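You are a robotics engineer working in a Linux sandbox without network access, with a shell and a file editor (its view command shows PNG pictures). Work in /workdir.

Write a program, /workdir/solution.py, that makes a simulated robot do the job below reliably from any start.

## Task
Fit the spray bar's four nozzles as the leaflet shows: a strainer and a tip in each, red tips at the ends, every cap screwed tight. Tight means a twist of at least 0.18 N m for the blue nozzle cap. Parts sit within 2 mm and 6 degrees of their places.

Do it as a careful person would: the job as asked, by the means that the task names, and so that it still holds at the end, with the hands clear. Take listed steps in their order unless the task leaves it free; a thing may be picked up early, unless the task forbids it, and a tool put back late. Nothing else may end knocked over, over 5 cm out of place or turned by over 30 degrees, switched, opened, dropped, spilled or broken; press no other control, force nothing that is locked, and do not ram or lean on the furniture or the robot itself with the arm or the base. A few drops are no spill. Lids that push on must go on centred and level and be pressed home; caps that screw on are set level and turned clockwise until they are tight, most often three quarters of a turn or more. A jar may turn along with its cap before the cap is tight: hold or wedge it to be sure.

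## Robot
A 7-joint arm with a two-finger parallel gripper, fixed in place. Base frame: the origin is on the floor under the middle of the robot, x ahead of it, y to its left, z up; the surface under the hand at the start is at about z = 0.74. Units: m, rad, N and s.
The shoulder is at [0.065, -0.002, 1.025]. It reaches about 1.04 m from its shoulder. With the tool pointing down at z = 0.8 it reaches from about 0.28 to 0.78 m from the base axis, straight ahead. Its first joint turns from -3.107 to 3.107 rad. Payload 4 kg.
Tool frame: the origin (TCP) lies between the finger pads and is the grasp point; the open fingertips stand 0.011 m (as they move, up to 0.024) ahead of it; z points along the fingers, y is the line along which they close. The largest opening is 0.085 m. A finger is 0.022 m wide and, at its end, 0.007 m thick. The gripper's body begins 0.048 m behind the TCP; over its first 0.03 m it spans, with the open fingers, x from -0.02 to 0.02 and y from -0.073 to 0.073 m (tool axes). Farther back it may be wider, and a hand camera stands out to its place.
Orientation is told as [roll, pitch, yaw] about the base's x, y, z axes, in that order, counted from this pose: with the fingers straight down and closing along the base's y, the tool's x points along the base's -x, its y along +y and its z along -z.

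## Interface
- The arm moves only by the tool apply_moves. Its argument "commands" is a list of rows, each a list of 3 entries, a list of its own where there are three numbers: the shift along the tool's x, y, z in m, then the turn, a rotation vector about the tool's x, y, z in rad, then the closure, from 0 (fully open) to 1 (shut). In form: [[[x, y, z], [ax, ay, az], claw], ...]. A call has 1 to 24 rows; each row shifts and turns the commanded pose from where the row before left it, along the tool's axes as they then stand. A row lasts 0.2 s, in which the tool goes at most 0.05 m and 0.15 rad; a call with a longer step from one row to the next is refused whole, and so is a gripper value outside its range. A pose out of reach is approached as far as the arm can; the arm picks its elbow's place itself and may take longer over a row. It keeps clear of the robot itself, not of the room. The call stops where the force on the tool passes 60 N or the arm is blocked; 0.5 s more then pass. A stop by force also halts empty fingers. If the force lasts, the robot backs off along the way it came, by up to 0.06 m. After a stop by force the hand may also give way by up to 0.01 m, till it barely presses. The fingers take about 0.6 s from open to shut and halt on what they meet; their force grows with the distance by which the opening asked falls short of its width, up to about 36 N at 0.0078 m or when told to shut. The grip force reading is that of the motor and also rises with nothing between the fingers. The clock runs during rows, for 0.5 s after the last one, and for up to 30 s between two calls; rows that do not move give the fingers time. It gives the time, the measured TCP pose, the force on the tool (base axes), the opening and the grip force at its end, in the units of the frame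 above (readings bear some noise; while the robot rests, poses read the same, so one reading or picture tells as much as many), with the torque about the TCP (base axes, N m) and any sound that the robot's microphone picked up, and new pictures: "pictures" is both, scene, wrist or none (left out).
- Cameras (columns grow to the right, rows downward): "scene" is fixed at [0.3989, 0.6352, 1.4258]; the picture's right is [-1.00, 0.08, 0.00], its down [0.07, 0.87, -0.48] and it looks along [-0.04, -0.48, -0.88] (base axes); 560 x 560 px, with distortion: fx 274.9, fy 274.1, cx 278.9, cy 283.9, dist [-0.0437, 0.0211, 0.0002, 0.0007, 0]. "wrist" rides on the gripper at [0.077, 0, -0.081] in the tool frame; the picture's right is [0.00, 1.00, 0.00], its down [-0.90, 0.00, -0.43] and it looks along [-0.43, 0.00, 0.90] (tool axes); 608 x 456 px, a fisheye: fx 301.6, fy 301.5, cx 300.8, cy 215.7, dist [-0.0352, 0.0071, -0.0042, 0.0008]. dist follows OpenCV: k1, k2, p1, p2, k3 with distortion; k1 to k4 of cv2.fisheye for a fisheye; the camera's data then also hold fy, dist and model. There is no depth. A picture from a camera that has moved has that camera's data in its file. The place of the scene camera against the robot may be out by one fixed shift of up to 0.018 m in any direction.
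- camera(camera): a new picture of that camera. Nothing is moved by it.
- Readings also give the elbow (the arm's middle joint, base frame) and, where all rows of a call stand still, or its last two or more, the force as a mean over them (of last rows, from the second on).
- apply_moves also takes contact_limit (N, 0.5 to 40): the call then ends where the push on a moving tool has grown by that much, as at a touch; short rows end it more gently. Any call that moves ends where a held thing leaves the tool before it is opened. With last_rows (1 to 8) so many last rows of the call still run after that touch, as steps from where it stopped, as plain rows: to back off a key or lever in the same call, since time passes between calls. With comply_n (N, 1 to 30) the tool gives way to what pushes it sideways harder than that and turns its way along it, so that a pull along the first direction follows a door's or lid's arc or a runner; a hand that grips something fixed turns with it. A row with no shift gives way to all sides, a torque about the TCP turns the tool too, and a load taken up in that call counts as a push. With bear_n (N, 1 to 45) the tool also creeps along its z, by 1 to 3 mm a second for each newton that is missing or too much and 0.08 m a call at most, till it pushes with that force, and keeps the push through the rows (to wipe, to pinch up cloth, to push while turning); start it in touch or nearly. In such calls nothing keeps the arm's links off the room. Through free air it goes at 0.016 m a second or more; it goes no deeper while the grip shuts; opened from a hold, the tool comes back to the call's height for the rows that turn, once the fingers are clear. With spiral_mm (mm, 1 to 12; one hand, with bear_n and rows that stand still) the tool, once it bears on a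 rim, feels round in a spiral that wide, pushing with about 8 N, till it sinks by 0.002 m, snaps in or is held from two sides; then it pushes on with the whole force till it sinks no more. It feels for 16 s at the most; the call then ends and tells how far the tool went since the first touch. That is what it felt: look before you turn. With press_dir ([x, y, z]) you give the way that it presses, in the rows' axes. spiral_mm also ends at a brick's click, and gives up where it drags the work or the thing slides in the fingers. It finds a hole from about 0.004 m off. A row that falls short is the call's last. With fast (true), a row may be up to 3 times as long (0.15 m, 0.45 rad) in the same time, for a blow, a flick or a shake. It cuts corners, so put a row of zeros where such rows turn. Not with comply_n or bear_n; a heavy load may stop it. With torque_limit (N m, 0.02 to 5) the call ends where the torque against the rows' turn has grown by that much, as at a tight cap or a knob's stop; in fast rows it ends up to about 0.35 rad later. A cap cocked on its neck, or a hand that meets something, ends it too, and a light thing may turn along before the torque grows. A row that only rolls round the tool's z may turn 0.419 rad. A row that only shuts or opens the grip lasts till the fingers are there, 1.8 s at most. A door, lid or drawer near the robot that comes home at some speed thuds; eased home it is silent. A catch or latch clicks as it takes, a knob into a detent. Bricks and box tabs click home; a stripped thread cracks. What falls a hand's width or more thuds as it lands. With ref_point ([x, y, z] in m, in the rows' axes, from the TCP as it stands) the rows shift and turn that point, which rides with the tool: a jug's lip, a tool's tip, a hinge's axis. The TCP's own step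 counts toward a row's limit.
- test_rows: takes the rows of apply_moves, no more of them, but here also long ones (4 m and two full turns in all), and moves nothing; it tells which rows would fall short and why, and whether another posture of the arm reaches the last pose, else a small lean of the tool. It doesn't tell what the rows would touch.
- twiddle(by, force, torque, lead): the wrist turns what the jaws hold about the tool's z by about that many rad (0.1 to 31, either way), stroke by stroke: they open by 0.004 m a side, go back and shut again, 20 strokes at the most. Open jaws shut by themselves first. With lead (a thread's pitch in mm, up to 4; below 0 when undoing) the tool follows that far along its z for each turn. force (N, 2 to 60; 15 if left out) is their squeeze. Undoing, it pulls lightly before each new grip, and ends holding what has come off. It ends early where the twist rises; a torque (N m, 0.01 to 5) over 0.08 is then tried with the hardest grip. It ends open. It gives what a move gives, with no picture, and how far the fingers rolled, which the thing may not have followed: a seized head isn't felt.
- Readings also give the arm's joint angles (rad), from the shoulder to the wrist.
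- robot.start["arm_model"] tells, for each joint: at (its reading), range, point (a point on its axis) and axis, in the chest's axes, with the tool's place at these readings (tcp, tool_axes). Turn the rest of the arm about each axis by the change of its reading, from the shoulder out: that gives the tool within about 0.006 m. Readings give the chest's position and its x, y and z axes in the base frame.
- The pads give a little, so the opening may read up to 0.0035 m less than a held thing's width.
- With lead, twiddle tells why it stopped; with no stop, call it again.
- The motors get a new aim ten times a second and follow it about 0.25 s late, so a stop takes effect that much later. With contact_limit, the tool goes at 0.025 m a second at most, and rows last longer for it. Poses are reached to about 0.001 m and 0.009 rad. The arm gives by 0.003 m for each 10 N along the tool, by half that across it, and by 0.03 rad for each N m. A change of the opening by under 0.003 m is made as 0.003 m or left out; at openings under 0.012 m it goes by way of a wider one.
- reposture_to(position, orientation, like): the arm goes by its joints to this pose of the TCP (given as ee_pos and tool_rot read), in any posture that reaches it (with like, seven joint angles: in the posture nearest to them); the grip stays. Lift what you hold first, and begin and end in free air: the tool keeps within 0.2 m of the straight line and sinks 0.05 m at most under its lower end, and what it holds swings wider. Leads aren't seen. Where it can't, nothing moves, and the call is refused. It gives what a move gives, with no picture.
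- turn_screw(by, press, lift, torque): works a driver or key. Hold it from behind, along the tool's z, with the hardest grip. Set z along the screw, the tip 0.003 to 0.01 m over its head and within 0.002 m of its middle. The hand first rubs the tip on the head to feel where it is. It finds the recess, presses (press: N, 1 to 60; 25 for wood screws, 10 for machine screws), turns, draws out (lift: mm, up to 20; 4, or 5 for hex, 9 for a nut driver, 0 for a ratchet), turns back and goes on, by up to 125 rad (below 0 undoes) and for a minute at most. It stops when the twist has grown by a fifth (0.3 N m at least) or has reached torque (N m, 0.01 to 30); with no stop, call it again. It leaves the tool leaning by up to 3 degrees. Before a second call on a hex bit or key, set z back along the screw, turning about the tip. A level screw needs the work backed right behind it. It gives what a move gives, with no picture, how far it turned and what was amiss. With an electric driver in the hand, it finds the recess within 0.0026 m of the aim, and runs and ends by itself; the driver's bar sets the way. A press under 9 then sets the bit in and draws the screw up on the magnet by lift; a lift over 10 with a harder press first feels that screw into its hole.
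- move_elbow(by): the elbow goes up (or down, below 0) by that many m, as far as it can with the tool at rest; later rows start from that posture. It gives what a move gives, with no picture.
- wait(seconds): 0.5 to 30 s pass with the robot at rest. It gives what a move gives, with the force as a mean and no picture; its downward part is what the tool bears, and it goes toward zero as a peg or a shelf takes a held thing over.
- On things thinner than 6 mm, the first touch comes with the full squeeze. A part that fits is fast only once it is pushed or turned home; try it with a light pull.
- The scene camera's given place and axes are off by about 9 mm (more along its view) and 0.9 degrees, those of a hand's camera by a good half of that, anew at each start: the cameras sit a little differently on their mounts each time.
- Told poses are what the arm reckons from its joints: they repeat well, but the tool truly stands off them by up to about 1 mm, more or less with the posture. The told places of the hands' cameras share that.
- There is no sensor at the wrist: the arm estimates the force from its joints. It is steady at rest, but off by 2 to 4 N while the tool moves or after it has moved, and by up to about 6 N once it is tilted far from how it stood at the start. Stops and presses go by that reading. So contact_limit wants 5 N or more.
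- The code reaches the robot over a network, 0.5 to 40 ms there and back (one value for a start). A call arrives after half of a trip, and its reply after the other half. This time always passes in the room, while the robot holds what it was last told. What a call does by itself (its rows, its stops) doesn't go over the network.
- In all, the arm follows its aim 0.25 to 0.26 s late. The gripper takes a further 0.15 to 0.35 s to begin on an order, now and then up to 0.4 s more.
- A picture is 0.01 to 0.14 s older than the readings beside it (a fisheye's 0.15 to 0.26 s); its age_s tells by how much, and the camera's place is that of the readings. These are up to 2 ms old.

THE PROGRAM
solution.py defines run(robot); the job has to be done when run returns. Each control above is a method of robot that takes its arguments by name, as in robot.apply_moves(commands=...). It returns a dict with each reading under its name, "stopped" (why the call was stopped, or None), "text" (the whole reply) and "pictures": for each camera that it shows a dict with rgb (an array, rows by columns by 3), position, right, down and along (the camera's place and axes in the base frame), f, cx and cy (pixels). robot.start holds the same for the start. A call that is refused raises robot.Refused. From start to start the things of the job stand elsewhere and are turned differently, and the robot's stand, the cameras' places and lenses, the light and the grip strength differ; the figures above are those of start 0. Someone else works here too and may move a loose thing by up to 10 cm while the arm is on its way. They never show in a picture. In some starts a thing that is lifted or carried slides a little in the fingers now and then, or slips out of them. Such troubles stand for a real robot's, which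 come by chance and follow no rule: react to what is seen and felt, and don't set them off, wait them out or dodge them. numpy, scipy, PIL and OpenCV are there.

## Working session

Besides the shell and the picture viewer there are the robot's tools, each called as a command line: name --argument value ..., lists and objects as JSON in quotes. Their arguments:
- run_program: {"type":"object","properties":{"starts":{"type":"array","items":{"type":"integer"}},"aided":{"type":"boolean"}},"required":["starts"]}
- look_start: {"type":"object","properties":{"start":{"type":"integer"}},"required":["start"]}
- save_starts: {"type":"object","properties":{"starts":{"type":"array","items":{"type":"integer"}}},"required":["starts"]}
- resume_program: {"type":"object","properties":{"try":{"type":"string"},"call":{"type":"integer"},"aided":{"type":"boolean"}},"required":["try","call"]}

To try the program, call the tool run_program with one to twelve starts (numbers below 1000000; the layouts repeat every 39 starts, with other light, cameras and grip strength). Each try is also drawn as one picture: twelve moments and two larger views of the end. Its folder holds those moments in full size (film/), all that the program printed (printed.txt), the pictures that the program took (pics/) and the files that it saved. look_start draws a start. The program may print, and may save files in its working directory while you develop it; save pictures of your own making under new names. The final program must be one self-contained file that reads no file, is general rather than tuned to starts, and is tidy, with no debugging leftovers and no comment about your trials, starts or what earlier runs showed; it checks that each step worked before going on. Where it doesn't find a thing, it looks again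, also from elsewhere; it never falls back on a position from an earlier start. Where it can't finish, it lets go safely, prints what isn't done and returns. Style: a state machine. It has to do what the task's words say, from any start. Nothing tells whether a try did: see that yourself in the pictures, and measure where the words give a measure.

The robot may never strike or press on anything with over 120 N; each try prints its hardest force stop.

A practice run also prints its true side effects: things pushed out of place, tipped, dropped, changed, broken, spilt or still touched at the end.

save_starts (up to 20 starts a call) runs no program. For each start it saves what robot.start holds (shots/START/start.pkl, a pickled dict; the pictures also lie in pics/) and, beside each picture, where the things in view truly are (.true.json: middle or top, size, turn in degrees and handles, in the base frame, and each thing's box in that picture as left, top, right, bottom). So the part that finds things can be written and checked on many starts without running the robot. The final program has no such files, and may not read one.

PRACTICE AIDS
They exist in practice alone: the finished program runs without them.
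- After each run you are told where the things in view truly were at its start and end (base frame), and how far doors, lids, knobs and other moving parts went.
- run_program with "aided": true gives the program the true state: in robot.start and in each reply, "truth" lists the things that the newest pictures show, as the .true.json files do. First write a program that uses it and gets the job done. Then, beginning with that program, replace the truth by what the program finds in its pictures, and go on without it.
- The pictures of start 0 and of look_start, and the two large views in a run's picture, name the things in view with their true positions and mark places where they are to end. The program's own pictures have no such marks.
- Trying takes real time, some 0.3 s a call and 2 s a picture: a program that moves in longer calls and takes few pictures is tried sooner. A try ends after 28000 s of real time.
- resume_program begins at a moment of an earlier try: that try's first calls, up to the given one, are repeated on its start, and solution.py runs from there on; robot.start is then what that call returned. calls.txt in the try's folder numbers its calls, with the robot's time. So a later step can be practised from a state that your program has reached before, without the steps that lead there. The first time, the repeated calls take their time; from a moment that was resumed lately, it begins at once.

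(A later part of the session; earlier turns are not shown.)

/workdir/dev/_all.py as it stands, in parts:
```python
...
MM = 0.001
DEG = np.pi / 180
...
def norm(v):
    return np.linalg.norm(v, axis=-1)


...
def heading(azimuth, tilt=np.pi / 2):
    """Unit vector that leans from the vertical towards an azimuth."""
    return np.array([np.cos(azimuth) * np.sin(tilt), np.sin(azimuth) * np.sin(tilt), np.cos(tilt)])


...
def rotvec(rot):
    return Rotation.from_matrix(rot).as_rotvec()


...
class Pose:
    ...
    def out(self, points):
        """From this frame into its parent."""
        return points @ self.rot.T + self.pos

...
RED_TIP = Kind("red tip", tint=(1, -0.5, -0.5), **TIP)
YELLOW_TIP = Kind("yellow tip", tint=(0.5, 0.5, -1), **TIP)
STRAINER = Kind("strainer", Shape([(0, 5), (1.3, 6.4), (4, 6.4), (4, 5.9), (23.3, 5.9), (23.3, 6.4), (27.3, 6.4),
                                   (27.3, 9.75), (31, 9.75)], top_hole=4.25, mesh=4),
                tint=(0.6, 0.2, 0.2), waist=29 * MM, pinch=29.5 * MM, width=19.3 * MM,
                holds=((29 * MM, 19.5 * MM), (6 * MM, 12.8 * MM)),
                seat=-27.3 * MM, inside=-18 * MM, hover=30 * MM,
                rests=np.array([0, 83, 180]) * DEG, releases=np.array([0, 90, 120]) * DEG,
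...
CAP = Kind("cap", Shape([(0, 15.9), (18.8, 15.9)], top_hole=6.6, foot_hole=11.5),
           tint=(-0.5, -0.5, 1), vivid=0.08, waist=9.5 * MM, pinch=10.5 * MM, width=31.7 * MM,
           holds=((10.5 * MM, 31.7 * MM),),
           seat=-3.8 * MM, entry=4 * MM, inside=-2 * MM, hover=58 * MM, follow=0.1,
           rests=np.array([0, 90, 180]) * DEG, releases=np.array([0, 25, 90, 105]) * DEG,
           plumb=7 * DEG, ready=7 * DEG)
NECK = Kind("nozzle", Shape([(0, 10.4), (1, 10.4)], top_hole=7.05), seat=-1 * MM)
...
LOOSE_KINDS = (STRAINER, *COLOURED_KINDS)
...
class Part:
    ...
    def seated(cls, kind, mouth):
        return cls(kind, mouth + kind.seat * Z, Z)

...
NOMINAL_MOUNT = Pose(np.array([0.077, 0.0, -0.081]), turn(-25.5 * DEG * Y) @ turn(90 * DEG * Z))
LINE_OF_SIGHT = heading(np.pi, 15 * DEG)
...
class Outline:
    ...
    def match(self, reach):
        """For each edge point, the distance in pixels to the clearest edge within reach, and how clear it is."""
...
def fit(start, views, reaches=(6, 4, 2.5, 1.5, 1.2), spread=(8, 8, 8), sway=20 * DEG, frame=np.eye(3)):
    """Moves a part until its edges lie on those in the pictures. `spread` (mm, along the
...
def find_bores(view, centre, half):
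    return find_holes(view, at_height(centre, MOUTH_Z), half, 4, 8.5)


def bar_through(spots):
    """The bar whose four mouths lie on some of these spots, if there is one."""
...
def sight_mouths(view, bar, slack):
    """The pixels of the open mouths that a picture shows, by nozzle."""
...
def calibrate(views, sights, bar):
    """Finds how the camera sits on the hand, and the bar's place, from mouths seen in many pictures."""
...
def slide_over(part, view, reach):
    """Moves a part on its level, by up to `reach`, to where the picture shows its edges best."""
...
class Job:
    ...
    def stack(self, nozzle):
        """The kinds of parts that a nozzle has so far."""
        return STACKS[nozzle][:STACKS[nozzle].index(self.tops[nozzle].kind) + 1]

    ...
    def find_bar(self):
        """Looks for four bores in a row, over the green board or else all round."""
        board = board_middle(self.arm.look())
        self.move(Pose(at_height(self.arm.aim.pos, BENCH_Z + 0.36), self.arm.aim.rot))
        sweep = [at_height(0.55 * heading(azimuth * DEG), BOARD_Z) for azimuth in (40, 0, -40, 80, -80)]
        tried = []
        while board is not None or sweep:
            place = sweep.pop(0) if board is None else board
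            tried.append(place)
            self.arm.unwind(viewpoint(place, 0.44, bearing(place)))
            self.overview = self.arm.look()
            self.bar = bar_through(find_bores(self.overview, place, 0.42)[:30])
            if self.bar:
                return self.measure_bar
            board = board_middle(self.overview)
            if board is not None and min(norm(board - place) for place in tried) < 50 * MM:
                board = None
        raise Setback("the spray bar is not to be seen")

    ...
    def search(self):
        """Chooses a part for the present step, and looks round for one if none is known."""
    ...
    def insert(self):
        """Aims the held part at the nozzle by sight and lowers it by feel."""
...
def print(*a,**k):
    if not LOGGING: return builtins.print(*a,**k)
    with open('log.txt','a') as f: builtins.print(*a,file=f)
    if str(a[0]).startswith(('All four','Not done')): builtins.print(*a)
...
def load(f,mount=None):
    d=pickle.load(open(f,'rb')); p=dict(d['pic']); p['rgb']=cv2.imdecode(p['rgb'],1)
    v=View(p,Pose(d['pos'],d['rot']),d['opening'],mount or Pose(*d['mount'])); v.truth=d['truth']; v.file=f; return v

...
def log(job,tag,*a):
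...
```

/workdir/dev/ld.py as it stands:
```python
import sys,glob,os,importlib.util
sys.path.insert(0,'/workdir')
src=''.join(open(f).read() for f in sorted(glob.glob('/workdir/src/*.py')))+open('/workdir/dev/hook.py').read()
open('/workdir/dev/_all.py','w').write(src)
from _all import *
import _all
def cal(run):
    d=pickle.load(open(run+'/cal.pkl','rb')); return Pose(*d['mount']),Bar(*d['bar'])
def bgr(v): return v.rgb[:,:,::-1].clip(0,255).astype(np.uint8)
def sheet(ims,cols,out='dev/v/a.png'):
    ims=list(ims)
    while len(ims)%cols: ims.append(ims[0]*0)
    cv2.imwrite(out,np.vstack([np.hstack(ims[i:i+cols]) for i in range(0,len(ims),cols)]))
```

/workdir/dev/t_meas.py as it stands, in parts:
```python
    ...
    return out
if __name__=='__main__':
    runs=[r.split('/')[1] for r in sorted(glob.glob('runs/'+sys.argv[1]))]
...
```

```bash
cd /workdir && cat > dev/t_cal.py <<'E'
import sys; sys.path.insert(0,'dev')
from ld import *
import _all
def replay(run,verbose=False):
    fs=sorted(glob.glob(f'runs/{run}/v*_*.pkl'))
    mb=[f for f in fs if 'measure_bar' in f]
    n0=int(os.path.basename(mb[0])[1:4])
    ov=load(fs[n0-2],NOMINAL_MOUNT)
    seq=[]
    for f in mb:
        if int(os.path.basename(f)[1:4])!=n0+len(seq): break
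        seq.append(f)
    place=ov.eye+0.44*ov.tool.rot@LINE_OF_SIGHT
    bar=bar_through(find_bores(ov,place,.42)[:30])
    views=[ov]; sights=[sight_mouths(ov,bar,30*MM)]; mount=NOMINAL_MOUNT; out=[]
    for f in seq:
        views.append(load(f,mount)); sights.append(sight_mouths(views[-1],bar,30*MM))
        if sum(map(len,sights))>3:
            mount,bar,miss=calibrate(views,sights,bar)
            out.append(norm(mount.pos-NOMINAL_MOUNT.pos)*1e3)
            if verbose: print(len(sights[-1]),(mount.pos-NOMINAL_MOUNT.pos)*1e3,rotvec(NOMINAL_MOUNT.rot.T@mount.rot)/DEG,bar.frame.pos*1e3,miss)
    return out,[len(s) for s in sights],miss,views,sights,bar
if __name__=='__main__':
    o=replay('018_start68',True)
    for v,s in zip(o[3][:4],o[4][:4]): print(s)
    for run in sorted(r.split('/')[1] for r in glob.glob('runs/01[5-8]_start*')):
        try: o=replay(run); print(run,np.round(o[0],1),o[1],round(o[2],2))
        except Exception as e: print(run,repr(e))
E
python dev/t_cal.py
```

```text
3 [-29.17  -0.89 -11.02] [-1.77 -0.13  0.25] [421.35 319.25 825.97] 0.22320750279504153
0 [-29.17  -0.89 -11.02] [-1.77 -0.13  0.25] [421.35 319.25 825.97] 0.2232040205026138
1 [-33.54 -17.12 -11.89] [-1.95 -0.26  0.48] [405.75 327.35 826.01] 0.16214691591503083
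0 [-33.54 -17.12 -11.89] [-1.95 -0.26  0.48] [405.75 327.35 826.01] 0.16214670404860243
0 [-33.54 -17.12 -11.89] [-1.95 -0.26  0.48] [405.75 327.35 826.01] 0.16214590537636298
0 [-33.54 -17.12 -11.89] [-1.95 -0.26  0.48] [405.75 327.35 826.01] 0.16214700259386206
0 [-33.54 -17.12 -11.89] [-1.95 -0.26  0.48] [405.75 327.35 826.01] 0.16214695846439753
{0: array([231.78, 101.23]), 1: array([305.64,  98.  ]), 2: array([378.77,  99.79]), 3: array([443.06, 105.46])}
{1: array([301.2 , 205.78]), 2: array([432.82, 206.8 ]), 3: array([511.98, 251.35])}
{}
{3: array([338.53,  40.69])}
015_start10 [4.7 4.9 5.2 5.1 4.9 5.1 5.  5.1] [4, 4, 3, 3, 3, 4, 2, 3, 2] 0.15
015_start11 [4.2 4.  4.1 4.1 4.4 4.3 4.2 4.3] [4, 4, 2, 2, 3, 3, 2, 2, 2] 0.09
015_start12 [4.8 6.5 6.7 7.1 7.3 7.4 7.2] [4, 4, 3, 3, 3, 4, 2, 2] 0.13
015_start15 [4.2 3.1 3.2 3.2 3.6 3.6 3.8] [4, 4, 3, 3, 3, 4, 3, 3] 0.15
015_start16 [8.6 8.5 8.3 8.1 7.5 7.5 7.7] [4, 4, 2, 2, 3, 3, 2, 2] 0.14
015_start18 [1.7 4.6 4.5 4.6 4.6 4.6 4.5 4.5] [4, 4, 2, 2, 3, 4, 2, 1, 3] 0.15
015_start19 [1.7 2.8 3.1 3.2 3.4 3.4 3.4] [4, 4, 2, 3, 3, 4, 2, 2] 0.14
015_start20 [7.8 8.4 8.5 8.6 8.7 8.7 8.7 8.5] [4, 4, 3, 3, 2, 4, 2, 3, 3] 0.17
015_start21 [0.5 1.9 2.2 2.1 2.1 2.1 2.2 2.2] [4, 4, 3, 3, 3, 4, 2, 3, 3] 0.1
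015_start22 [5.3 4.9 4.6 4.2 4.1 3.8 4.  4.1] [4, 4, 2, 3, 3, 4, 2, 3, 3] 0.19
015_start23 [3.4 2.4 2.9 2.9 3.  3.  2.9 3.1] [4, 4, 3, 3, 2, 4, 2, 3, 2] 0.13
015_start7 [4.8 4.9 4.5 4.2 4.2 4.2 4.1] [4, 3, 2, 2, 2, 2, 2, 3] 0.18
016_start1 [6.1 5.9 6.5 6.4 6.3 6.1 6.2] [4, 4, 2, 3, 3, 4, 2, 3] 0.14
016_start18 [2.7 4.5 4.6 4.3 4.1 4.1 4.2 4.1] [4, 4, 2, 2, 3, 4, 2, 2, 3] 0.16
016_start2 [4.8 7.  7.6 7.6 7.4 7.5 7.5 7.4] [4, 4, 2, 3, 3, 4, 2, 1, 3] 0.2
016_start25 [6.6 7.5 7.6 7.3 7.3 7.4 7.4] [4, 4, 2, 3, 3, 2, 3, 2] 0.15
016_start26 [7.1 8.  8.2 8.5 8.5 8.5 8.5 8.4] [4, 4, 3, 3, 2, 4, 3, 3, 3] 0.09
016_start27 [3.8 5.  4.8 4.6 4.8 5.1 5.  5. ] [4, 4, 3, 3, 2, 4, 3, 3, 3] 0.15
016_start28 [4.6 4.6 3.8 3.7 3.7 3.3 3.5 3.7] [4, 4, 3, 3, 3, 4, 3, 3, 3] 0.19
016_start3 [5.3 5.2 5.4 5.5 5.6 6.  6. ] [4, 4, 3, 3, 2, 3, 3, 3] 0.12
016_start30 [ 9.4 12.1 11.8 11.  11.1 11.3 11.3 11.4] [4, 4, 2, 3, 2, 3, 2, 2, 3] 0.15
016_start31 [2.6 4.  4.  4.2 3.8 3.9 3.7] [4, 4, 3, 3, 2, 2, 3, 3] 0.23
016_start32 [4.5 4.8 4.8 4.9 4.9 4.9 4.8 4.8] [4, 4, 3, 3, 2, 4, 2, 3, 3] 0.13
016_start33 [6.6 8.8 8.7 8.5 8.7 8.7 9. ] [4, 4, 3, 3, 3, 4, 2, 3] 0.2
017_start13 [7.5 6.4 7.2 7.4 7.8 7.8 7.8 7.8] [4, 4, 3, 3, 2, 4, 2, 3, 2] 0.15
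017_start29 [ 9.4 11.2 10.7 10.8 10.9 11.  11.1 11. ] [4, 4, 3, 3, 2, 4, 3, 3, 3] 0.14
017_start34 [ 7.9 10.3 10.3 10.4 10.3 10.2 10.2 10.1] [4, 4, 2, 3, 2, 4, 2, 1, 3] 0.1
017_start35 [3.9 4.5 4.3 4.  4.3 4.3 4.3 4.3] [4, 4, 3, 3, 2, 4, 3, 3, 3] 0.17
017_start37 [4.4 4.5 4.9 4.9 5.1 5.1 5.  5. ] [4, 4, 3, 3, 3, 4, 3, 3, 2] 0.11
017_start5 [10.6 10.4 10.3 10.4 10.6 10.5 10.5 10.5] [4, 4, 3, 3, 3, 4, 2, 3, 2] 0.16
018_start29 [ 9.4 11.2 10.7 10.8 11.  11.  11.1 11. ] [4, 4, 3, 3, 2, 4, 3, 3, 3] 0.12
018_start34 [ 7.6 10.1 10.1 10.2 10.1 10.1 10.2 10.1] [4, 4, 2, 3, 2, 4, 2, 2, 3] 0.11
018_start35 [5.8 4.9 3.9 3.8 4.1 4.  4.  4. ] [4, 4, 3, 3, 2, 4, 3, 3, 3] 0.1
018_start37 [4.  4.6 4.7 5.  4.8 4.9 4.8 4.8] [4, 4, 3, 3, 3, 4, 3, 3, 2] 0.12
018_start46 [7.4 5.7 6.6 6.8 5.8 5.9 6.2 6.3] [4, 4, 3, 3, 3, 4, 3, 3, 2] 0.24
018_start48 [5.9 7.4 7.  7.4 7.5 8.  7.9 7.9] [4, 4, 2, 3, 2, 4, 2, 3, 3] 0.12
018_start68 [31.2 31.2 39.5 39.5 39.5 39.5 39.5] [4, 3, 0, 1, 0, 0, 0, 0] 0.16
018_start73 [4.3 5.9 5.3 5.3 5.4 5.7 5.8 5.8] [4, 4, 3, 3, 2, 4, 3, 3, 3] 0.15
018_start74 [6.  4.9 5.  5.4 5.9 5.6 5.7 5.6] [4, 4, 2, 3, 2, 4, 2, 3, 2] 0.16
018_start75 [10.  11.  11.2 11.4 11.7 11.8 11.9 11.6] [4, 4, 3, 3, 3, 4, 2, 3, 3] 0.22
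018_start76 [10.6  9.9 10.4 10.5 10.6 10.4 10.4 10.4] [4, 4, 3, 3, 2, 4, 2, 2, 3] 0.12
018_start77 [3.8 1.7 2.5 2.3 2.2 2.2 2.1] [4, 4, 2, 2, 2, 3, 2, 2] 0.11
```

```bash
cd /workdir && grep -E "target|aimed|lowered|spiralled|seated|bar \[|Setback|held v" runs/018_start34/log.txt | cut -c1-170
```

```text
   bar [452.34 438.47 826.05] -44.98938003664672 0.1113715322454425 [4, 4, 2, 3, 2, 4, 2, 2, 3] [-4.86  5.24  7.11]
   held v17 [-0.27  0.02  0.  ] 0.58 free [-2.88 -0.12  3.29] [2.03 0.36] 0.67 ('true', array([-0.34, -0.48, -0.71]), 1)
   held v18 [-0.    0.07  0.  ] 0.54 free [-2.02 -0.03  2.5 ] [-0.5  -0.29] 0.64 ('true', array([-0.27, -0.58, -0.01]), 1)
   target nozzle foot [357.03 533.82 825.04] tilt 0.0 az -155 sc 0.80 [ 0.17 -0.09 -0.  ]
   aimed [0.54 0.12 3.15]
   lowered [  0.29   0.2  -26.05] None [-0.2, -1.0, 6.3]
   seated strainer foot [357.41 534.06 798.75] tilt 0.0 az 51 sc 0.85 [true-est [-0.41 -0.06 -0.25] T0] [  0.39   0.23 -27.3 ] bare 0.47590534356164776
   held v23 [ 0.38  0.05 -0.  ] 0.83 free [-0.38 -0.01  0.94] [ 2.32 -0.23] 0.86 ('true', array([ 0.02,  0.02, -0.42]), 1)
   held v24 [-0.16  0.14  0.  ] 0.49 free [-1.81 -0.27  1.07] [10.55  5.11] 0.59 ('true', array([-0.59, -0.25,  0.28]), 0)
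   target nozzle foot [420.19 470.15 825.05] tilt 0.0 az -57 sc 0.77 [-0.33 -0.14  0.  ]
   aimed [ 0.3  -0.15  3.36]
   lowered [  0.1    0.05 -25.64] stopped in row 18: the force on the tool changed by as much as was asked; the commanded pose now lies on the row's line, as far along as
   seated strainer foot [420.59 470.54 798.75] tilt 0.0 az 48 sc 0.84 [true-est [ 0.41  0.46 -0.25] T0] [  0.4   0.4 -27.3] bare 0.4591169553047968
   held v29 [-0.2  -0.07  0.  ] 0.61 free [-1.78 -0.07  1.95] [ 2.49 -3.76] 0.72 ('true', array([ 0.23,  0.14, -0.65]), 0)
   held v30 [-0.24 -0.02  0.  ] 0.45 free [-1.75  0.08  0.82] [12.57 -5.65] 0.58 ('true', array([ 0.56, -0.46, -0.65]), 0)
   target nozzle foot [484.13 406.51 825.05] tilt 0.0 az -107 sc 0.79 [-0.04 -0.15 -0.  ]
   aimed [0.34 0.24 2.85]
   lowered [  0.54   0.54 -24.25] stopped in row 17: the force on the tool changed by as much as was asked; the commanded pose now lies on the row's line, as far along as
   seated strainer foot [484.84 406.77 798.75] tilt 0.0 az 39 sc 0.83 [true-est [ 0.16  0.23 -0.25] T0] [  0.71   0.26 -27.3 ] bare 0.5051357322211255
   held v35 [-0.35  0.06 -0.  ] 0.70 free [-1.11  0.08  0.87] [ 2.51 -0.8 ] 0.69 ('true', array([-0.4 , -0.75, -0.62]), 1)
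   held v36 [-0.09  0.04  0.  ] 0.49 free [-1.46 -0.35  1.51] [4.54 9.96] 0.62 ('true', array([-0.13, -0.1 , -0.22]), 1)
   target nozzle foot [547.82 343.13 825.05] tilt 0.0 az 37 sc 0.88 [0.   0.11 0.  ]
   aimed [ 0.72 -0.64  3.26]
   lowered [  0.24  -0.09 -24.04] stopped in row 16: the force on the tool changed by as much as was asked; the commanded pose now lies on the row's line, as far along as
   seated strainer foot [548.32 343.06 798.75] tilt 0.0 az 32 sc 0.72 [true-est [-0.32 -0.06 -0.25] T0] [  0.49  -0.08 -27.3 ] bare 0.5121624617144487
   held v41 [-0.18 -0.04 -0.  ] 0.79 free [-0.15  0.26 -0.11] [ 0.17 -1.43] 0.80 ('true', array([ 0.31,  0.26, -0.46]), 2)
   held v42 [ 0.01 -0.01 -0.  ] 0.90 free [0.1  0.27 0.02] [-0.58 -1.38] 0.92 ('true', array([ 0.71, -0.02, -0.26]), 2)
   target strainer foot [357.5  534.07 798.75] tilt 0.0 az 50 sc 0.82 [true-est [-0.5  -0.07 -0.25] T0] [0.64 0.16 3.7 ]
   aimed [-0.01  0.09  6.79]
   lowered [ 0.09  0.49 -1.91] stopped in row 7: the force on the tool changed by as much as was asked; the commanded pose now lies on the row's line, as far along as the
   seated red tip foot [357.27 534.25 823.74] tilt 0.0 az 5 sc 0.95 [true-est [-0.27  0.75 -0.24] T0] [ 0.24  0.43 -2.3 ] bare 0.3943863985806769
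   held v47 [-0.3  -0.06 -0.  ] 0.94 free [-0.18  0.1   0.11] [-1.13 -0.75] 0.97 ('true', array([ 0.74, -0.  , -0.47]), 2)
   held v48 [ 0.   -0.08 -0.  ] 0.72 free [-0.3   0.2   0.95] [-2.17 -1.32] 0.74 ('true', array([ 0.39,  0.17, -0.67]), 1)
   target strainer foot [420.93 470.47 798.75] tilt 0.0 az 45 sc 0.77 [true-est [ 0.07  0.53 -0.25] T0] [0.42 0.19 3.7 ]
   aimed [ 0.56 -0.61  6.88]
   lowered [ 0.06 -0.51 -2.32] stopped in row 7: the force on the tool changed by as much as was asked; the commanded pose now lies on the row's line, as far along as the
   seated yellow tip foot [420.6  469.65 823.74] tilt 0.0 az -100 sc 0.96 [true-est [ 0.4   0.35 -0.24] T0] [ 0.41 -0.5  -2.3 ] bare 0.38930139057542346
   held v53 [ 0.36  0.02 -0.  ] 0.93 free [ 0.65  0.09 -0.27] [-0.41 -0.28] 0.94 ('true', array([ 0.25, -0.05, -0.5 ]), 1)
   held v54 [ 0.05  0.02 -0.  ] 0.81 free [-0.15 -0.    0.62] [-1.5 -0.1] 0.82 ('true', array([ 0.42, -0.18, -0.3 ]), 1)
   target strainer foot [484.71 406.64 798.75] tilt 0.0 az 41 sc 0.84 [true-est [ 0.29  0.36 -0.25] T0] [ 0.54 -0.01  3.7 ]
   aimed [-0.04  0.05  6.35]
   lowered [ 0.01  0.21 -2.45] None [1.5, 0.6, 6.7]
   seated yellow tip foot [484.55 406.66 823.74] tilt 0.0 az 5 sc 0.94 [true-est [ 0.45  0.34 -0.24] T0] [ 0.42  0.15 -2.3 ] bare 0.3428793016019492
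   held v65 [ 0.24  0.07 -0.  ] 0.83 free [0.26 0.29 0.76] [-3.91 -1.62] 0.90 ('true', array([ 0.59,  0.18, -0.29]), 42)
   held v66 [1.17 0.06 0.  ] 0.63 free [ 0.02 -0.02  2.8 ] [-4.85 -0.1 ] 0.78 ('true', array([ 0.69, -0.28,  2.13]), 0)
   target strainer foot [548.19 342.96 798.75] tilt 0.0 az 28 sc 0.87 [true-est [-0.19  0.04 -0.25] T0] [ 0.37 -0.07  3.71]
   aimed [ 0.45 -0.54  6.94]
   lowered [ 0.85 -0.94 -2.16] stopped in row 7: the force on the tool changed by as much as was asked; the commanded pose now lies on the row's line, as far along as the
   seated red tip foot [548.51 342.21 823.75] tilt 0.0 az -9 sc 0.95 [true-est [ 0.49  0.79 -0.25] T0] [ 0.68 -0.93 -2.3 ] bare 0.3491900930057433
   held v71 [-0.19  0.08  0.01] 0.81 free [-0.98 -0.01  1.22] [-0.6   0.12] 0.87 ('true', array([ 0.62,  0.16, -0.84]), 0)
   held v72 [-1.27 -0.11 -0.01] 0.73 free [-0.71 -0.03 -0.92] [-2.25 -0.07] 0.82 ('true', array([ 0.53, -0.36, -2.84]), 0)
   target red tip foot [357.78 534.63 823.74] tilt 0.0 az 12 sc 0.94 [true-est [-0.78  0.37 -0.24] T0] [ 0.92  0.72 20.7 ]
   aimed [-1.14 -0.25  7.15]
   lowered [-0.15 -0.57 -0.85] stopped in row 7: the force on the tool changed by as much as was asked; the commanded pose now lies on the row's line, as far along as the
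   spiralled [-2.07 -1.67 -4.04] None [-0.1, 10.8, 6.6]
   seated cap foot [355.39 532.83 822.24] tilt 0.0 az -91 sc 0.76 [true-est [-0.39  0.17  0.36] T0] [-1.64 -0.99 -3.81] bare 0.450163637114143
   held v78 [-0.24  0.02  0.01] 0.73 free [-1.21  0.02  1.48] [-0.73 -0.37] 0.83 ('true', array([ 0.37,  0.23, -0.53]), 0)
   held v79 [ 1.92  0.1  -0.  ] 0.18 free [1.32 0.22 2.21] [-5.8   0.89] 0.26 ('true', array([ 0.1 , -0.1 ,  5.68]), 0)
   held v83 [0.16 0.08 0.01] 0.72 free [-1.18 -0.04  2.02] [-0.79 -0.05] 0.89 ('true', array([ 0.06, -0.17, -0.46]), 0)
   held v84 [-0.08  0.05  0.01] 0.64 free [-1.21 -0.07  1.62] [-3.2  0.2] 0.81 ('true', array([0.12, 0.57, 0.35]), 0)
   target yellow tip foot [419.99 470.   823.74] tilt 0.0 az -26 sc 0.94 [true-est [ 0.01  0.   -0.24] T0] [-0.53 -0.29 20.7 ]
   aimed [0.08 0.73 6.  ]
   lowered [-0.32 -0.07  0.3 ] stopped in row 6: the force on the tool changed by as much as was asked; the commanded pose now lies on the row's line, as far along as the
   spiralled [-0.29 -0.47 -3.59] None [7.0, -5.1, 10.9]
   seated cap foot [419.33 469.74 822.24] tilt 0.0 az 87 sc 0.67 [true-est [-0.33  0.26  0.36] T0] [-0.86 -0.4  -3.81] bare 0.4893233962322513
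   held v90 [0.08 0.09 0.01] 0.79 free [-0.71  0.04  1.15] [-0.21  0.05] 0.85 ('true', array([ 0.67, -0.29, -0.57]), 0)
   held v91 [-0.06  0.13  0.  ] 0.50 free [-1.63 -0.16  2.07] [-4.  -0.5] 0.65 ('true', array([ 0.3 ,  0.15, -0.02]), 0)
   target yellow tip foot [484.22 407.05 823.74] tilt 0.0 az -111 sc 0.94 [true-est [-0.22 -0.05 -0.24] T0] [ 0.06  0.4  20.7 ]
   aimed [-0.19 -0.08  7.37]
   lowered [-0.53 -0.22 -0.43] stopped in row 7: the force on the tool changed by as much as was asked; the commanded pose now lies on the row's line, as far along as the
   spiralled [-0.61 -0.35 -4.01] None [2.7, -2.1, 9.4]
   seated cap foot [483.44 406.74 822.24] tilt 0.0 az 41 sc 0.67 [true-est [-0.44  0.26  0.36] T0] [-0.69  0.24 -3.81] bare 0.4318327557795873
   held v97 [-0.05  0.05  0.01] 0.71 free [-0.98 -0.02  1.46] [-0.63  0.25] 0.81 ('true', array([ 0.48, -0.39, -0.75]), 0)
   held v98 [-0.08  0.07  0.01] 0.65 free [-1.03 -0.12  1.39] [-2.91 -0.06] 0.77 ('true', array([-0.02,  0.28, -0.35]), 0)
   target red tip foot [548.15 343.38 823.75] tilt 0.0 az 17 sc 0.95 [true-est [-0.15  0.62 -0.25] T0] [ 0.33  0.35 20.7 ]
   aimed [-0.16 -0.78  7.01]
   lowered [-0.36  0.42 -0.19] stopped in row 6: the force on the tool changed by as much as was asked; the commanded pose now lies on the row's line, as far along as the
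   spiralled [-0.42 -0.72 -4.09] stopped in row 3: it sank and bears again, or is held from two sides; the commanded pose is now the measured one [2.1, 0.2, 2.1]
   seated cap foot [547.48 343.3  822.24] tilt 0.0 az 110 sc 0.79 [true-est [-0.48  0.7   0.36] T0] [-0.35  0.16 -3.8 ] bare 0.4788747512929212
```

```bash
cd /workdir && grep -n "least_squares" -B3 -A3 src/40_bar.py; sed -n 102p src/10_geometry.py; sed -n 99p src/30_view.py; sed -n 101p src/42_parts.py; sed -n '18p;39p;221p' src/45_plan.py; awk 'length>120 && !/#DEV$/{print FNR": "$0}' src/60_job.py; tail -c 200 src/30_view.py | od -c | tail -4; head -3 src/40_bar.py
```

```text
122-            pixels += [view.project(moved.mouths[index]) - pixel for index, pixel in seen.items()]
123-        return np.r_[np.ravel(pixels), x[:3] / 30, x[3:6] / 3, x[8] / 1.5]
124-
125:    result = least_squares(misses, np.zeros(10), loss="soft_l1", f_scale=0.7)
126-    return *unpack(result.x), np.median(np.abs(misses(result.x)[:-7]))
        return [Pose(self.pos + shift * step / count, self.rot @ turn(spin * step / count)) for step in range(1, count + 1)]
        return np.clip(self.strength(self.view.sample(at - step) - self.view.sample(at + step)) / 40, -0.3, 1).mean(axis=0)
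        resting = fit(resting.shifted(0.6 * (level - resting.lowest) * Z), views, (2, 1.2), (4, 4, 0.05), sway).tilted(rest)
        bend = np.arccos(np.clip((span @ span - self.upper ** 2 - self.fore ** 2) / (2 * self.upper * self.fore), -1, 1))
    paper = cv2.morphologyEx(cv2.morphologyEx(paper.astype(np.uint8), cv2.MORPH_CLOSE, disc(3)), cv2.MORPH_OPEN, disc(4))
            cost = 4 * aim + abs(lean) + new_lean ** 2 + 20 * abs(shift) + 0.5 * (spare < 10 * MM) + 200 * shunned(grasp)
311:         part = fit(self.part, [self.arm.look()], (4, 3, 2, 1.2, 1.2), (5, 5, 0.05), 1e-4 if self.part.stands else 2 * DEG)
0000240   c   a   t   e   n   a   t   e   (   h   i   t   s   )   .   m
0000260   e   a   n   (   )   )  \n                   r   e   t   u   r
0000300   n       p   a   r   t  \n  \n
0000310


# ---------------------------------------------------------------- the bar
```

```bash
cd /workdir && python - <<'E'
import re,glob,numpy as np
for kind in ('strainer','red tip|yellow tip','cap'):
    d=[]
    for f in sorted(glob.glob('runs/01[2-8]_start*/log.txt')):
        for l in open(f):
            m=re.match(r'   seated (?:%s) foot.*\[([^\[\]]*)\] bare'%kind,l)
            if m:
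                v=np.array(m.group(1).split(),float); d.append((np.hypot(*v[:2]),f.split('/')[1]))
    d.sort(); a=np.array([x[0] for x in d])
    print(kind,len(a),np.percentile(a,[50,90,99]).round(2),[(round(x,2),r) for x,r in d[-6:]])
d=[]
for f in sorted(glob.glob('runs/01[2-8]_start*/log.txt')):
    for l in open(f):
        m=re.match(r'   tight cap foot.*sc (\S+).*\[([^\[\]]*)\]$',l.rstrip())
        if m: d.append((float(m.group(2).split()[2]),float(m.group(1)),f.split('/')[1]))
d.sort(); print(len(d),d[:4],d[-8:])
E
sed -n '/def insert/,/def next_step/p' src/60_job.py
```

```text
strainer 217 [0.43 0.73 1.03] [(np.float64(0.89), '015_start18'), (np.float64(0.9), '017_start34'), (np.float64(0.91), '014_start36'), (np.float64(1.05), '016_start26'), (np.float64(1.24), '014_start4'), (np.float64(1.68), '017_start37')]
red tip|yellow tip 211 [0.61 1.06 1.25] [(np.float64(1.2), '018_start73'), (np.float64(1.21), '017_start13'), (np.float64(1.22), '014_start0'), (np.float64(1.25), '014_start9'), (np.float64(1.39), '014_start6'), (np.float64(1.4), '015_start7')]
cap 203 [0.34 0.6  1.92] [(np.float64(1.48), '014_start38'), (np.float64(1.71), '014_start14'), (np.float64(1.91), '015_start19'), (np.float64(1.92), '018_start34'), (np.float64(1.98), '014_start14'), (np.float64(1.99), '014_start14')]
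203 [(-12.62, 0.28, '014_start14'), (-12.04, 0.66, '017_start29'), (-11.99, 0.63, '018_start76'), (-11.55, 0.73, '018_start74')] [(-9.18, 0.5, '014_start38'), (-9.14, 0.3, '014_start14'), (-9.09, 0.6, '016_start28'), (-8.97, 0.7, '016_start26'), (-8.9, 0.57, '018_start34'), (-8.43, 0.31, '015_start19'), (-7.86, 0.4, '014_start14'), (-7.81, 0.5, '018_start34')]
    def insert(self):
        """Aims the held part at the nozzle by sight and lowers it by feel."""
        kind, mouth = self.kind, self.bar.mouths[self.nozzle]
        lean = np.arctan2(self.held.axis[0], -self.held.axis[2])

        def over(place, height):
            return Pose(at_height(place, mouth[2] + height) - rot @ self.held.foot, rot)

        def is_in():
            return self.held.out_of(self.arm.pose).foot[2] - mouth[2] < kind.inside

        for twist in np.array([0, 30, -30, 60, -60, 90, -90, 120, -120]) * DEG:
            rot = tool_rot(bearing(mouth) + twist, lean)
            if self.reach.allows_from_above(over(mouth, kind.seat)):
                break
        self.carry(over(mouth, 0).shifted(-kind.hover * rot[:, 2]))
        view = self.arm.look()
        if not self.holds_part():
            raise Setback(f"the {kind.name} has left the fingers")
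        log_held(self, view)  #DEV
        if not self.follow_slide(view):
            print(f"The {kind.name} has slid in the fingers and is taken anew.")
            return self.set_down
        below = self.tops[self.nozzle]
        target = fit(below, [view], (4, 3, 2, 1.2, 1.2), (3, 3, 0.05), 1e-4)
        log(self, 'target', target, (target.top - mouth) * 1000)  #DEV
        if target.score < 0.3:
            print(f"Nozzle {self.nozzle + 1} is not as it was left.")
            self.set_down()
            return self.take_stock
        if below.kind is NECK:
            self.axes[self.nozzle] = aim = target.top
        else:
            aim = target.top - (1 - kind.follow) * (below.top - self.axes[self.nozzle])
        self.move(over(aim, kind.hover * np.cos(lean)), over(aim, kind.entry + 3 * MM), contact_limit=8)
        self.arm.settle(over(aim, kind.entry + 3 * MM), 0.45 * MM)
        log(self, 'aimed', (self.held.out_of(self.arm.pose).foot - at_height(aim, mouth[2])) * 1000)  #DEV
        self.arm.move(self.arm.aim.shifted((kind.seat - kind.entry - 5 * MM) * Z), pace=2 * MM, contact_limit=5)
        log(self, 'lowered', (self.held.out_of(self.arm.pose).foot - at_height(aim, mouth[2])) * 1000, self.arm.reading['stopped'], self.arm.reading['wrist_force'])  #DEV
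        if self.holds_part() and not is_in():
            self.arm.feel_down(3)
            log(self, 'spiralled', (self.held.out_of(self.arm.pose).foot - at_height(aim, mouth[2])) * 1000, self.arm.reading['stopped'], self.arm.reading['wrist_force'])  #DEV
        if self.holds_part() and not is_in():
            print(f"The {kind.name} does not go in and is taken anew.")
            return self.set_down
        self.let_go()
        return self.check

    def follow_slide(self, view):
        """Allows for a small slide of the part in the fingers; False after a large one."""
        now = sight_held(self.held, view)
        if now.score < 0.6 * self.mark.score:
            guesses = [self.held.shifted(np.array([x, 0, z]) * MM) for x in (-6, 0, 6) for z in range(-36, 13, 6)]
            now = max([sight_held(guess, view) for guess in guesses] + [replace(now, score=now.score + 0.2)],
                      key=lambda part: part.score)
        slide = (now.at(self.grasp.height) - self.mark.at(self.grasp.height)) * [1, 0, 1]
        log(self, 'slide', slide * 1000, angle_between(now.axis, self.mark.axis) / DEG, now.score, self.mark.score)  #DEV
        if (abs(self.arm.opening - self.gap) > 1.2 * MM or norm(slide) > 4 * MM
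                or angle_between(now.axis, self.mark.axis) > self.kind.plumb):
            return False
        if norm(np.cross(slide, unit(now.middle - self.arm.mount.pos))) > 0.6 * MM:
            self.held, self.mark = self.held.shifted(slide), now
        return True

    def check(self):
        """Looks whether the part sits in its place, if need be a second time from straight above."""
        def seated_in(view):
            part, bare = (fit(guess, [view], (3, 2, 1.5, 1.2), (1.5, 1.5, 0.05), 1e-4)
                          for guess in (Part.seated(self.kind, axis), self.tops[self.nozzle]))
            log(self, 'seated', part, (part.foot - axis) * 1000, 'bare', bare.score)  #DEV
            is_there = part.score > max(0.4, 0.9 * bare.score) and norm(flat(part.foot - axis)) < 2.2 * MM
            return part if is_there else None

        axis = self.axes[self.nozzle]
        self.move(self.arm.aim.shifted(35 * MM * Z))
        part = seated_in(self.arm.look()) or seated_in(self.look_at(axis, 0.19) or self.arm.look())
        if part is None:
            raise Setback(f"the {self.kind.name} is not in nozzle {self.nozzle + 1}")
        self.tops[self.nozzle] = part
        return self.tighten if self.kind is CAP else self.next_step

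    def tighten(self):
        """Screws the cap down until the twist has risen, and looks whether it is home."""
        axis, cap = self.axes[self.nozzle], self.tops[self.nozzle]
        goal = Grasp(bearing(axis), 0.0, CAP.pinch, CAP.width).pose(Part(CAP, at_height(axis, cap.foot[2]), Z))
        self.arm.grip(CAP.width + SPARES[0])
        if self.arm.aim.is_near(Pose(at_height(goal.pos, self.arm.aim.pos[2]), goal.rot), 4 * MM, 0.1):
            self.move(goal, contact_limit=12)
        else:
            self.travel(goal)
        self.arm.settle(goal, 0.6 * MM)
        tight = self.arm.screw(26, TIGHT)
        log(self, 'twiddle', brief(self.arm.reading))  #DEV
        if tight:
            tight = self.arm.screw(1, FIRM) or self.arm.screw(3, TIGHT)
            log(self, 'twiddle', brief(self.arm.reading))  #DEV
        self.arm.grip(CAP.width + SPARES[0])
        self.move(self.arm.aim.shifted(35 * MM * Z))
        view = self.arm.look()
        self.tops[self.nozzle] = cap = max(
            (fit(Part.seated(CAP, axis - depth * Z), [view], (3, 2, 1.5, 1.2), (0.1, 0.1, 3), 1e-4)
             for depth in (0, 3 * MM, 6 * MM)), key=lambda part: part.score)
        log(self, 'tight', cap, (cap.foot - axis) * 1000)  #DEV
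        if tight and cap.foot[2] - axis[2] < CAP_DOWN:
            return self.next_step
        raise Setback("the cap is not yet tight")

    def next_step(self):
```

```bash
cd /workdir && python - <<'E'
import re,glob,numpy as np
rows=[]
for f in sorted(glob.glob('runs/01[2-8]_start*/log.txt')):
    last=None
    for l in open(f):
        m=re.match(r'   (lowered|spiralled) \[([^\]]*)\](.*)',l)
        if m: last=(m.group(1),np.array(m.group(2).split(),float),m.group(3)[-22:].strip())
        m=re.match(r'   seated (.*?) foot.*\[([^\[\]]*)\] bare',l)
        if m and last:
            v=np.array(m.group(2).split(),float); rows.append((m.group(1),f.split('/')[1],last,v)); last=None
for kind in ('strainer','tip','cap'):
    r=[x for x in rows if kind in x[0]]
    h=np.array([np.hypot(*x[2][1][:2]) for x in r]); d=np.array([np.hypot(*(x[2][1]-x[3])[:2]) for x in r])
    print(kind,len(r),sum(x[2][0]=='spiralled' for x in r),'hand',np.percentile(h,[50,90,99,100]).round(2),'hand-seen',np.percentile(d,[50,90,99,100]).round(2))
    for x in r:
        if np.hypot(*x[2][1][:2])>1.8 or np.hypot(*x[3][:2])>1.3: print('  ',x)
E
```

```text
strainer 215 5 hand [0.41 0.75 0.94 1.08] hand-seen [0.39 0.86 1.32 1.56]
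tip 209 5 hand [0.54 1.03 1.45 2.58] hand-seen [0.44 0.97 1.55 1.66]
   ('red tip', '014_start6', ('lowered', array([ 0.55,  1.03, -1.97]), 'None [0.1, 0.9, 3.4]'), array([ 0.77,  1.16, -2.3 ]))
   ('yellow tip', '015_start22', ('spiralled', array([-1.96, -1.68, -3.14]), 'ed one [0.9, 0.1, 1.7]'), array([-0.55, -1.04, -2.3 ]))
   ('red tip', '015_start7', ('lowered', array([ 0.03, -0.6 , -1.97]), 'None [-0.7, 0.7, 2.5]'), array([-0.73, -1.2 , -2.3 ]))
cap 203 96 hand [0.46 1.03 2.65 3.11] hand-seen [0.47 1.04 2.12 3.09]
   ('cap', '014_start14', ('spiralled', array([ 0.47,  0.31, -4.81]), 'one [-1.4, -1.5, 0.7]'), array([ 1.91,  0.56, -3.81]))
   ('cap', '014_start14', ('lowered', array([ 0.12,  0.28, -3.73]), 'got [-0.8, -2.9, 0.6]'), array([ 1.26,  1.15, -3.8 ]))
   ('cap', '014_start14', ('spiralled', array([ 0.2 ,  0.39, -4.38]), 'one [-0.6, -1.6, 1.1]'), array([ 1.72,  0.98, -3.81]))
   ('cap', '014_start36', ('spiralled', array([-0.64, -2.19, -6.03]), 'None [3.4, 5.4, 5.4]'), array([ 0.34,  0.06, -3.81]))
   ('cap', '014_start38', ('lowered', array([ 0.04, -0.09, -3.97]), 'None [-2.5, -0.1, 4.1]'), array([ 0.79,  1.25, -3.81]))
   ('cap', '014_start9', ('spiralled', array([ 1.46, -1.22, -4.37]), 'd one [-1.6, 0.8, 0.3]'), array([-0.07,  0.25, -3.81]))
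   ('cap', '015_start19', ('spiralled', array([-2.02, -2.29, -4.07]), 'None [-4.7, 4.7, 8.8]'), array([-1.05, -1.59, -3.8 ]))
   ('cap', '016_start31', ('spiralled', array([ 1.5 ,  1.38, -4.2 ]), 'one [-0.2, -0.7, 2.2]'), array([ 0.07,  0.31, -3.81]))
   ('cap', '017_start29', ('lowered', array([-0.12,  0.14, -3.57]), 'None [1.3, 1.5, 4.3]'), array([-1.04, -0.93, -3.81]))
   ('cap', '018_start34', ('spiralled', array([-2.07, -1.67, -4.04]), 'None [-0.1, 10.8, 6.6]'), array([-1.64, -0.99, -3.81]))
   ('cap', '018_start73', ('spiralled', array([ 1.7 ,  2.6 , -4.28]), 'd one [0.8, 2.0, -0.2]'), array([ 0.01,  0.01, -3.81]))
```

```bash
cd /workdir && cat dev/t_check.py dev/t_fix.py; grep -n "def logof" -A8 dev/t_meas.py; nproc
```

```text
import sys,time; sys.path.insert(0,'dev')
from ld import *
import re
for run in sys.argv[1:]:
    L=open(run+'/printed.txt').read(); m=re.search(r'bar \[(.*?)\] (\S+)',L); bar=Bar(np.array(m[1].split(),float)/1e3,float(m[2])*DEG)
    for f in sorted(glob.glob(run+'/v*_insert.pkl')+glob.glob(run+'/v*_check.pkl')+glob.glob(run+'/v*_tighten.pkl')):
        v=load(f); i=norm(flat(bar.mouths-v.tool.pos)).argmin(); mo=bar.mouths[i]
        G=[Part(NECK,mo-MM*Z,Z)]+[Part(k,mo+k.seat*Z,Z) for k in LOOSE_KINDS]
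        out=' '.join('%s %.2f'%(g.kind.name[:4],fit(g,[v],(3,2,1.5,1.2),(1.5,1.5,.05),1e-4).score) for g in G)
        if 'tighten' in f or 'check' in f:
            c=max((fit(Part(CAP,mo+(CAP.seat-d)*Z,Z),[v],(3,2,1.5,1.2),(.1,.1,3),1e-4) for d in (0,.003,.006)),key=lambda p:p.score)
            if c.score>.4: out+=' capz %s %.2f'%((c.foot-mo)*1e3,c.score)
        print(os.path.basename(f),i,out)
import sys,time,re; sys.path.insert(0,'dev')
from ld import *
def V(run,n): return load(glob.glob(f'runs/{run}/v{n:03d}_*.pkl')[0])
def barof(run):
    l=[l for l in open(f'runs/{run}/printed.txt') if l.startswith('   bar')][0]; m=re.match(r'   bar \[(.*?)\] (\S+)',l)
    return Bar(np.array(m.group(1).split(),float)*MM,float(m.group(2))*DEG)
def desc(part,g,sur):
    if g is None: return 'None'
    return 'twist %.0f lean %.0f h %.1f shift %.1f spare %.0f room %.1f w %.1f askew %.0f land %s'%(wrap(g.side-bearing(part.middle))/DEG,g.lean/DEG,g.height*1e3,g.shift*1e3,g.spare*1e3,1e3*g.room(part,sur.obstacles(part.middle,part.lowest)),g.width*1e3,wrap(g.side-bearing(part.axis))/DEG,g.landing and show(part.into(g.pose(part)).out_of(g.landing)))
if __name__=='__main__':
  for run,n,part in (('013_start9',39,Part(STRAINER,np.array([332.1,520.41,752.88])*MM,heading(-80*DEG,83*DEG))),('013_start24',34,Part(STRAINER,np.array([97.77,474.75,753.04])*MM,heading(-125*DEG,83*DEG)))):
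    bar=barof(run); reach=Reach(pickle.load(open(f'shots/{run.split("start")[1]}/start.pkl','rb'))); fixed=np.vstack([bar_points(bar),tall_things(V(run,2),bar)])
    sur=Surround(part,[V(run,n),V(run,n+1)],[],bar,fixed)
    for plan in (plan_righting,plan_moving):
        t=time.time(); g=plan(part,sur,reach,lambda g:0); print(run,plan.__name__,desc(part,g,sur),'%.1fs'%(time.time()-t))
  for run,n,held in (('013_start9',17,Part(STRAINER,np.array([-.19,0,48.62])*MM,-Z)),('013_start13',56,Part(YELLOW_TIP,np.array([-.3,0,37])*MM,-Z))):
    mark=sight_held(held,V(run,n-1)); view=V(run,n); now=sight_held(held,view); t=time.time()
    guesses = [held.shifted(np.array([x, 0, z]) * MM) for x in (-6, 0, 6) for z in range(-36, 13, 6)]
    best=max([sight_held(g,view) for g in guesses],key=lambda p:p.score); print(show(mark),'|',show(now),'|',show(best),time.time()-t)
5:def logof(run):
6-    f=f'runs/{run}/log.txt'; return open(f if os.path.exists(f) else f'runs/{run}/printed.txt').read().split('\n')
7-def one(run):
8-    L=logof(run); out=[]
9-    m=re.match(r'   bar \[(.*?)\] (\S+)',[l for l in L if l.startswith('   bar')][0]); bar=Bar(np.array(m.group(1).split(),float)*MM,float(m.group(2))*DEG)
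10-    for l in L:
11-        if l.startswith('=='): n=int(re.search(r' v(\d+) ',l).group(1))
12-        m=re.match(r'   measured (.*?) foot \[(.*?)\] tilt (\S+) az (\S+) sc (\S+) \[true-est \[(.*?)\] T(\d+)',l)
13-        if m:
2
```

```bash
cd /workdir && cat > dev/t_seat.py <<'E'
import sys,re; sys.path.insert(0,'dev')
from ld import *
KINDS={k.name:k for k in LOOSE_KINDS}
def sight(kind,axis,below,view,slide):
    def f(g):
        if slide: g=slide_over(g,view,slide*MM)
        return fit(g,[view],(3,2,1.5,1.2),(1.5,1.5,.05),1e-4)
    return f(Part.seated(kind,axis)),f(below)
rng=np.random.default_rng(0); res={}
for run in sorted(glob.glob('runs/018_start*')+glob.glob('runs/016_start*'))[::2]:
    for l in open(run+'/log.txt'):
        if l.startswith('=='): n=int(re.search(r' v(\d+) ',l).group(1))
        m=re.match(r'   seated (.*?) foot \[(.*?)\].*\[([^\[\]]*)\] bare',l)
        if not m: continue
        kind=KINDS[m[1]]; foot=np.array(m[2].split(),float)*MM; axis=foot-np.array(m[3].split(),float)*MM
        fs=glob.glob(f'{run}/v{n+1:03d}_check.pkl')
        if not fs: continue
        v=load(fs[0]); stack=(NECK,STRAINER,kind if 'tip' in kind.name else RED_TIP,CAP); i=stack.index(kind)
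        if kind is CAP: stack=(NECK,STRAINER,max((RED_TIP,YELLOW_TIP),key=lambda k:fit(Part.seated(k,axis),[v],(3,2,1.5,1.2),(1.5,1.5,.05),1e-4).score),CAP)
        for sh in (0,2,3.5):
            a=axis+sh*MM*heading(rng.uniform(0,7))
            for slide in (0,4):
                p,b=sight(kind,a,Part.seated(stack[i-1],a),v,slide)
                res.setdefault((kind.name.split()[-1],'pos',sh,slide),[]).append((p.score>max(.4,.9*b.score) and norm(p.foot-foot)<MM,p.score,b.score))
                if i<3:
                    p,b=sight(stack[i+1],a,Part.seated(kind,a),v,slide)
                    res.setdefault((stack[i+1].name.split()[-1],'neg',sh,slide),[]).append((p.score>max(.4,.9*b.score),p.score,b.score))
for k in sorted(res):
    a=np.array(res[k],float); print(k,len(a),'accepted',int(a[:,0].sum()),'part',a[:,1].min().round(2),a[:,1].max().round(2),'bare',a[:,2].min().round(2),a[:,2].max().round(2),'ratio min',(a[:,1]/a[:,2].clip(.01)).min().round(2))
E
time python dev/t_seat.py
```

```text
('cap', 'neg', 0, 0) 48 accepted 0 part 0.02 0.22 bare 0.89 0.96 ratio min 0.02
('cap', 'neg', 0, 4) 48 accepted 0 part 0.05 0.23 bare 0.9 0.96 ratio min 0.05
('cap', 'neg', 2, 0) 48 accepted 0 part 0.01 0.23 bare 0.82 0.96 ratio min 0.01
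('cap', 'neg', 2, 4) 48 accepted 0 part 0.05 0.23 bare 0.88 0.96 ratio min 0.05
('cap', 'neg', 3.5, 0) 48 accepted 0 part 0.0 0.12 bare 0.07 0.95 ratio min 0.01
('cap', 'neg', 3.5, 4) 48 accepted 0 part 0.05 0.23 bare 0.89 0.96 ratio min 0.05
('cap', 'pos', 0, 0) 48 accepted 48 part 0.62 0.83 bare 0.33 0.51 ratio min 1.3
('cap', 'pos', 0, 4) 48 accepted 48 part 0.62 0.83 bare 0.34 0.51 ratio min 1.3
('cap', 'pos', 2, 0) 48 accepted 48 part 0.61 0.82 bare 0.06 0.51 ratio min 1.28
('cap', 'pos', 2, 4) 48 accepted 48 part 0.62 0.83 bare 0.33 0.5 ratio min 1.29
('cap', 'pos', 3.5, 0) 48 accepted 23 part 0.09 0.79 bare 0.02 0.21 ratio min 0.45
('cap', 'pos', 3.5, 4) 48 accepted 48 part 0.62 0.83 bare 0.33 0.51 ratio min 1.29
('strainer', 'pos', 0, 0) 48 accepted 48 part 0.69 0.94 bare 0.24 0.55 ratio min 1.29
('strainer', 'pos', 0, 4) 48 accepted 48 part 0.66 0.94 bare 0.39 0.55 ratio min 1.2
('strainer', 'pos', 2, 0) 48 accepted 47 part 0.46 0.89 bare 0.21 0.55 ratio min 1.2
('strainer', 'pos', 2, 4) 48 accepted 48 part 0.68 0.93 bare 0.41 0.56 ratio min 1.26
('strainer', 'pos', 3.5, 0) 48 accepted 23 part 0.18 0.88 bare 0.13 0.38 ratio min 0.65
('strainer', 'pos', 3.5, 4) 48 accepted 48 part 0.66 0.93 bare 0.39 0.55 ratio min 1.27
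('tip', 'neg', 0, 0) 48 accepted 0 part 0.03 0.16 bare 0.69 0.94 ratio min 0.04
('tip', 'neg', 0, 4) 48 accepted 0 part 0.08 0.17 bare 0.66 0.94 ratio min 0.09
('tip', 'neg', 2, 0) 48 accepted 0 part 0.01 0.14 bare 0.46 0.89 ratio min 0.01
('tip', 'neg', 2, 4) 48 accepted 0 part 0.08 0.17 bare 0.68 0.93 ratio min 0.1
('tip', 'neg', 3.5, 0) 48 accepted 0 part 0.0 0.13 bare 0.18 0.88 ratio min 0.0
('tip', 'neg', 3.5, 4) 48 accepted 0 part 0.08 0.16 bare 0.66 0.93 ratio min 0.09
('tip', 'pos', 0, 0) 48 accepted 48 part 0.89 0.96 bare 0.2 0.49 ratio min 1.96
('tip', 'pos', 0, 4) 48 accepted 48 part 0.9 0.96 bare 0.33 0.49 ratio min 1.92
('tip', 'pos', 2, 0) 48 accepted 48 part 0.82 0.96 bare 0.12 0.49 ratio min 1.93
('tip', 'pos', 2, 4) 48 accepted 48 part 0.88 0.96 bare 0.33 0.49 ratio min 1.91
('tip', 'pos', 3.5, 0) 48 accepted 16 part 0.07 0.95 bare 0.08 0.46 ratio min 0.34
('tip', 'pos', 3.5, 4) 48 accepted 48 part 0.89 0.96 bare 0.15 0.49 ratio min 1.93
real	0m17.129s
user	0m17.037s
sys	0m0.120s
```

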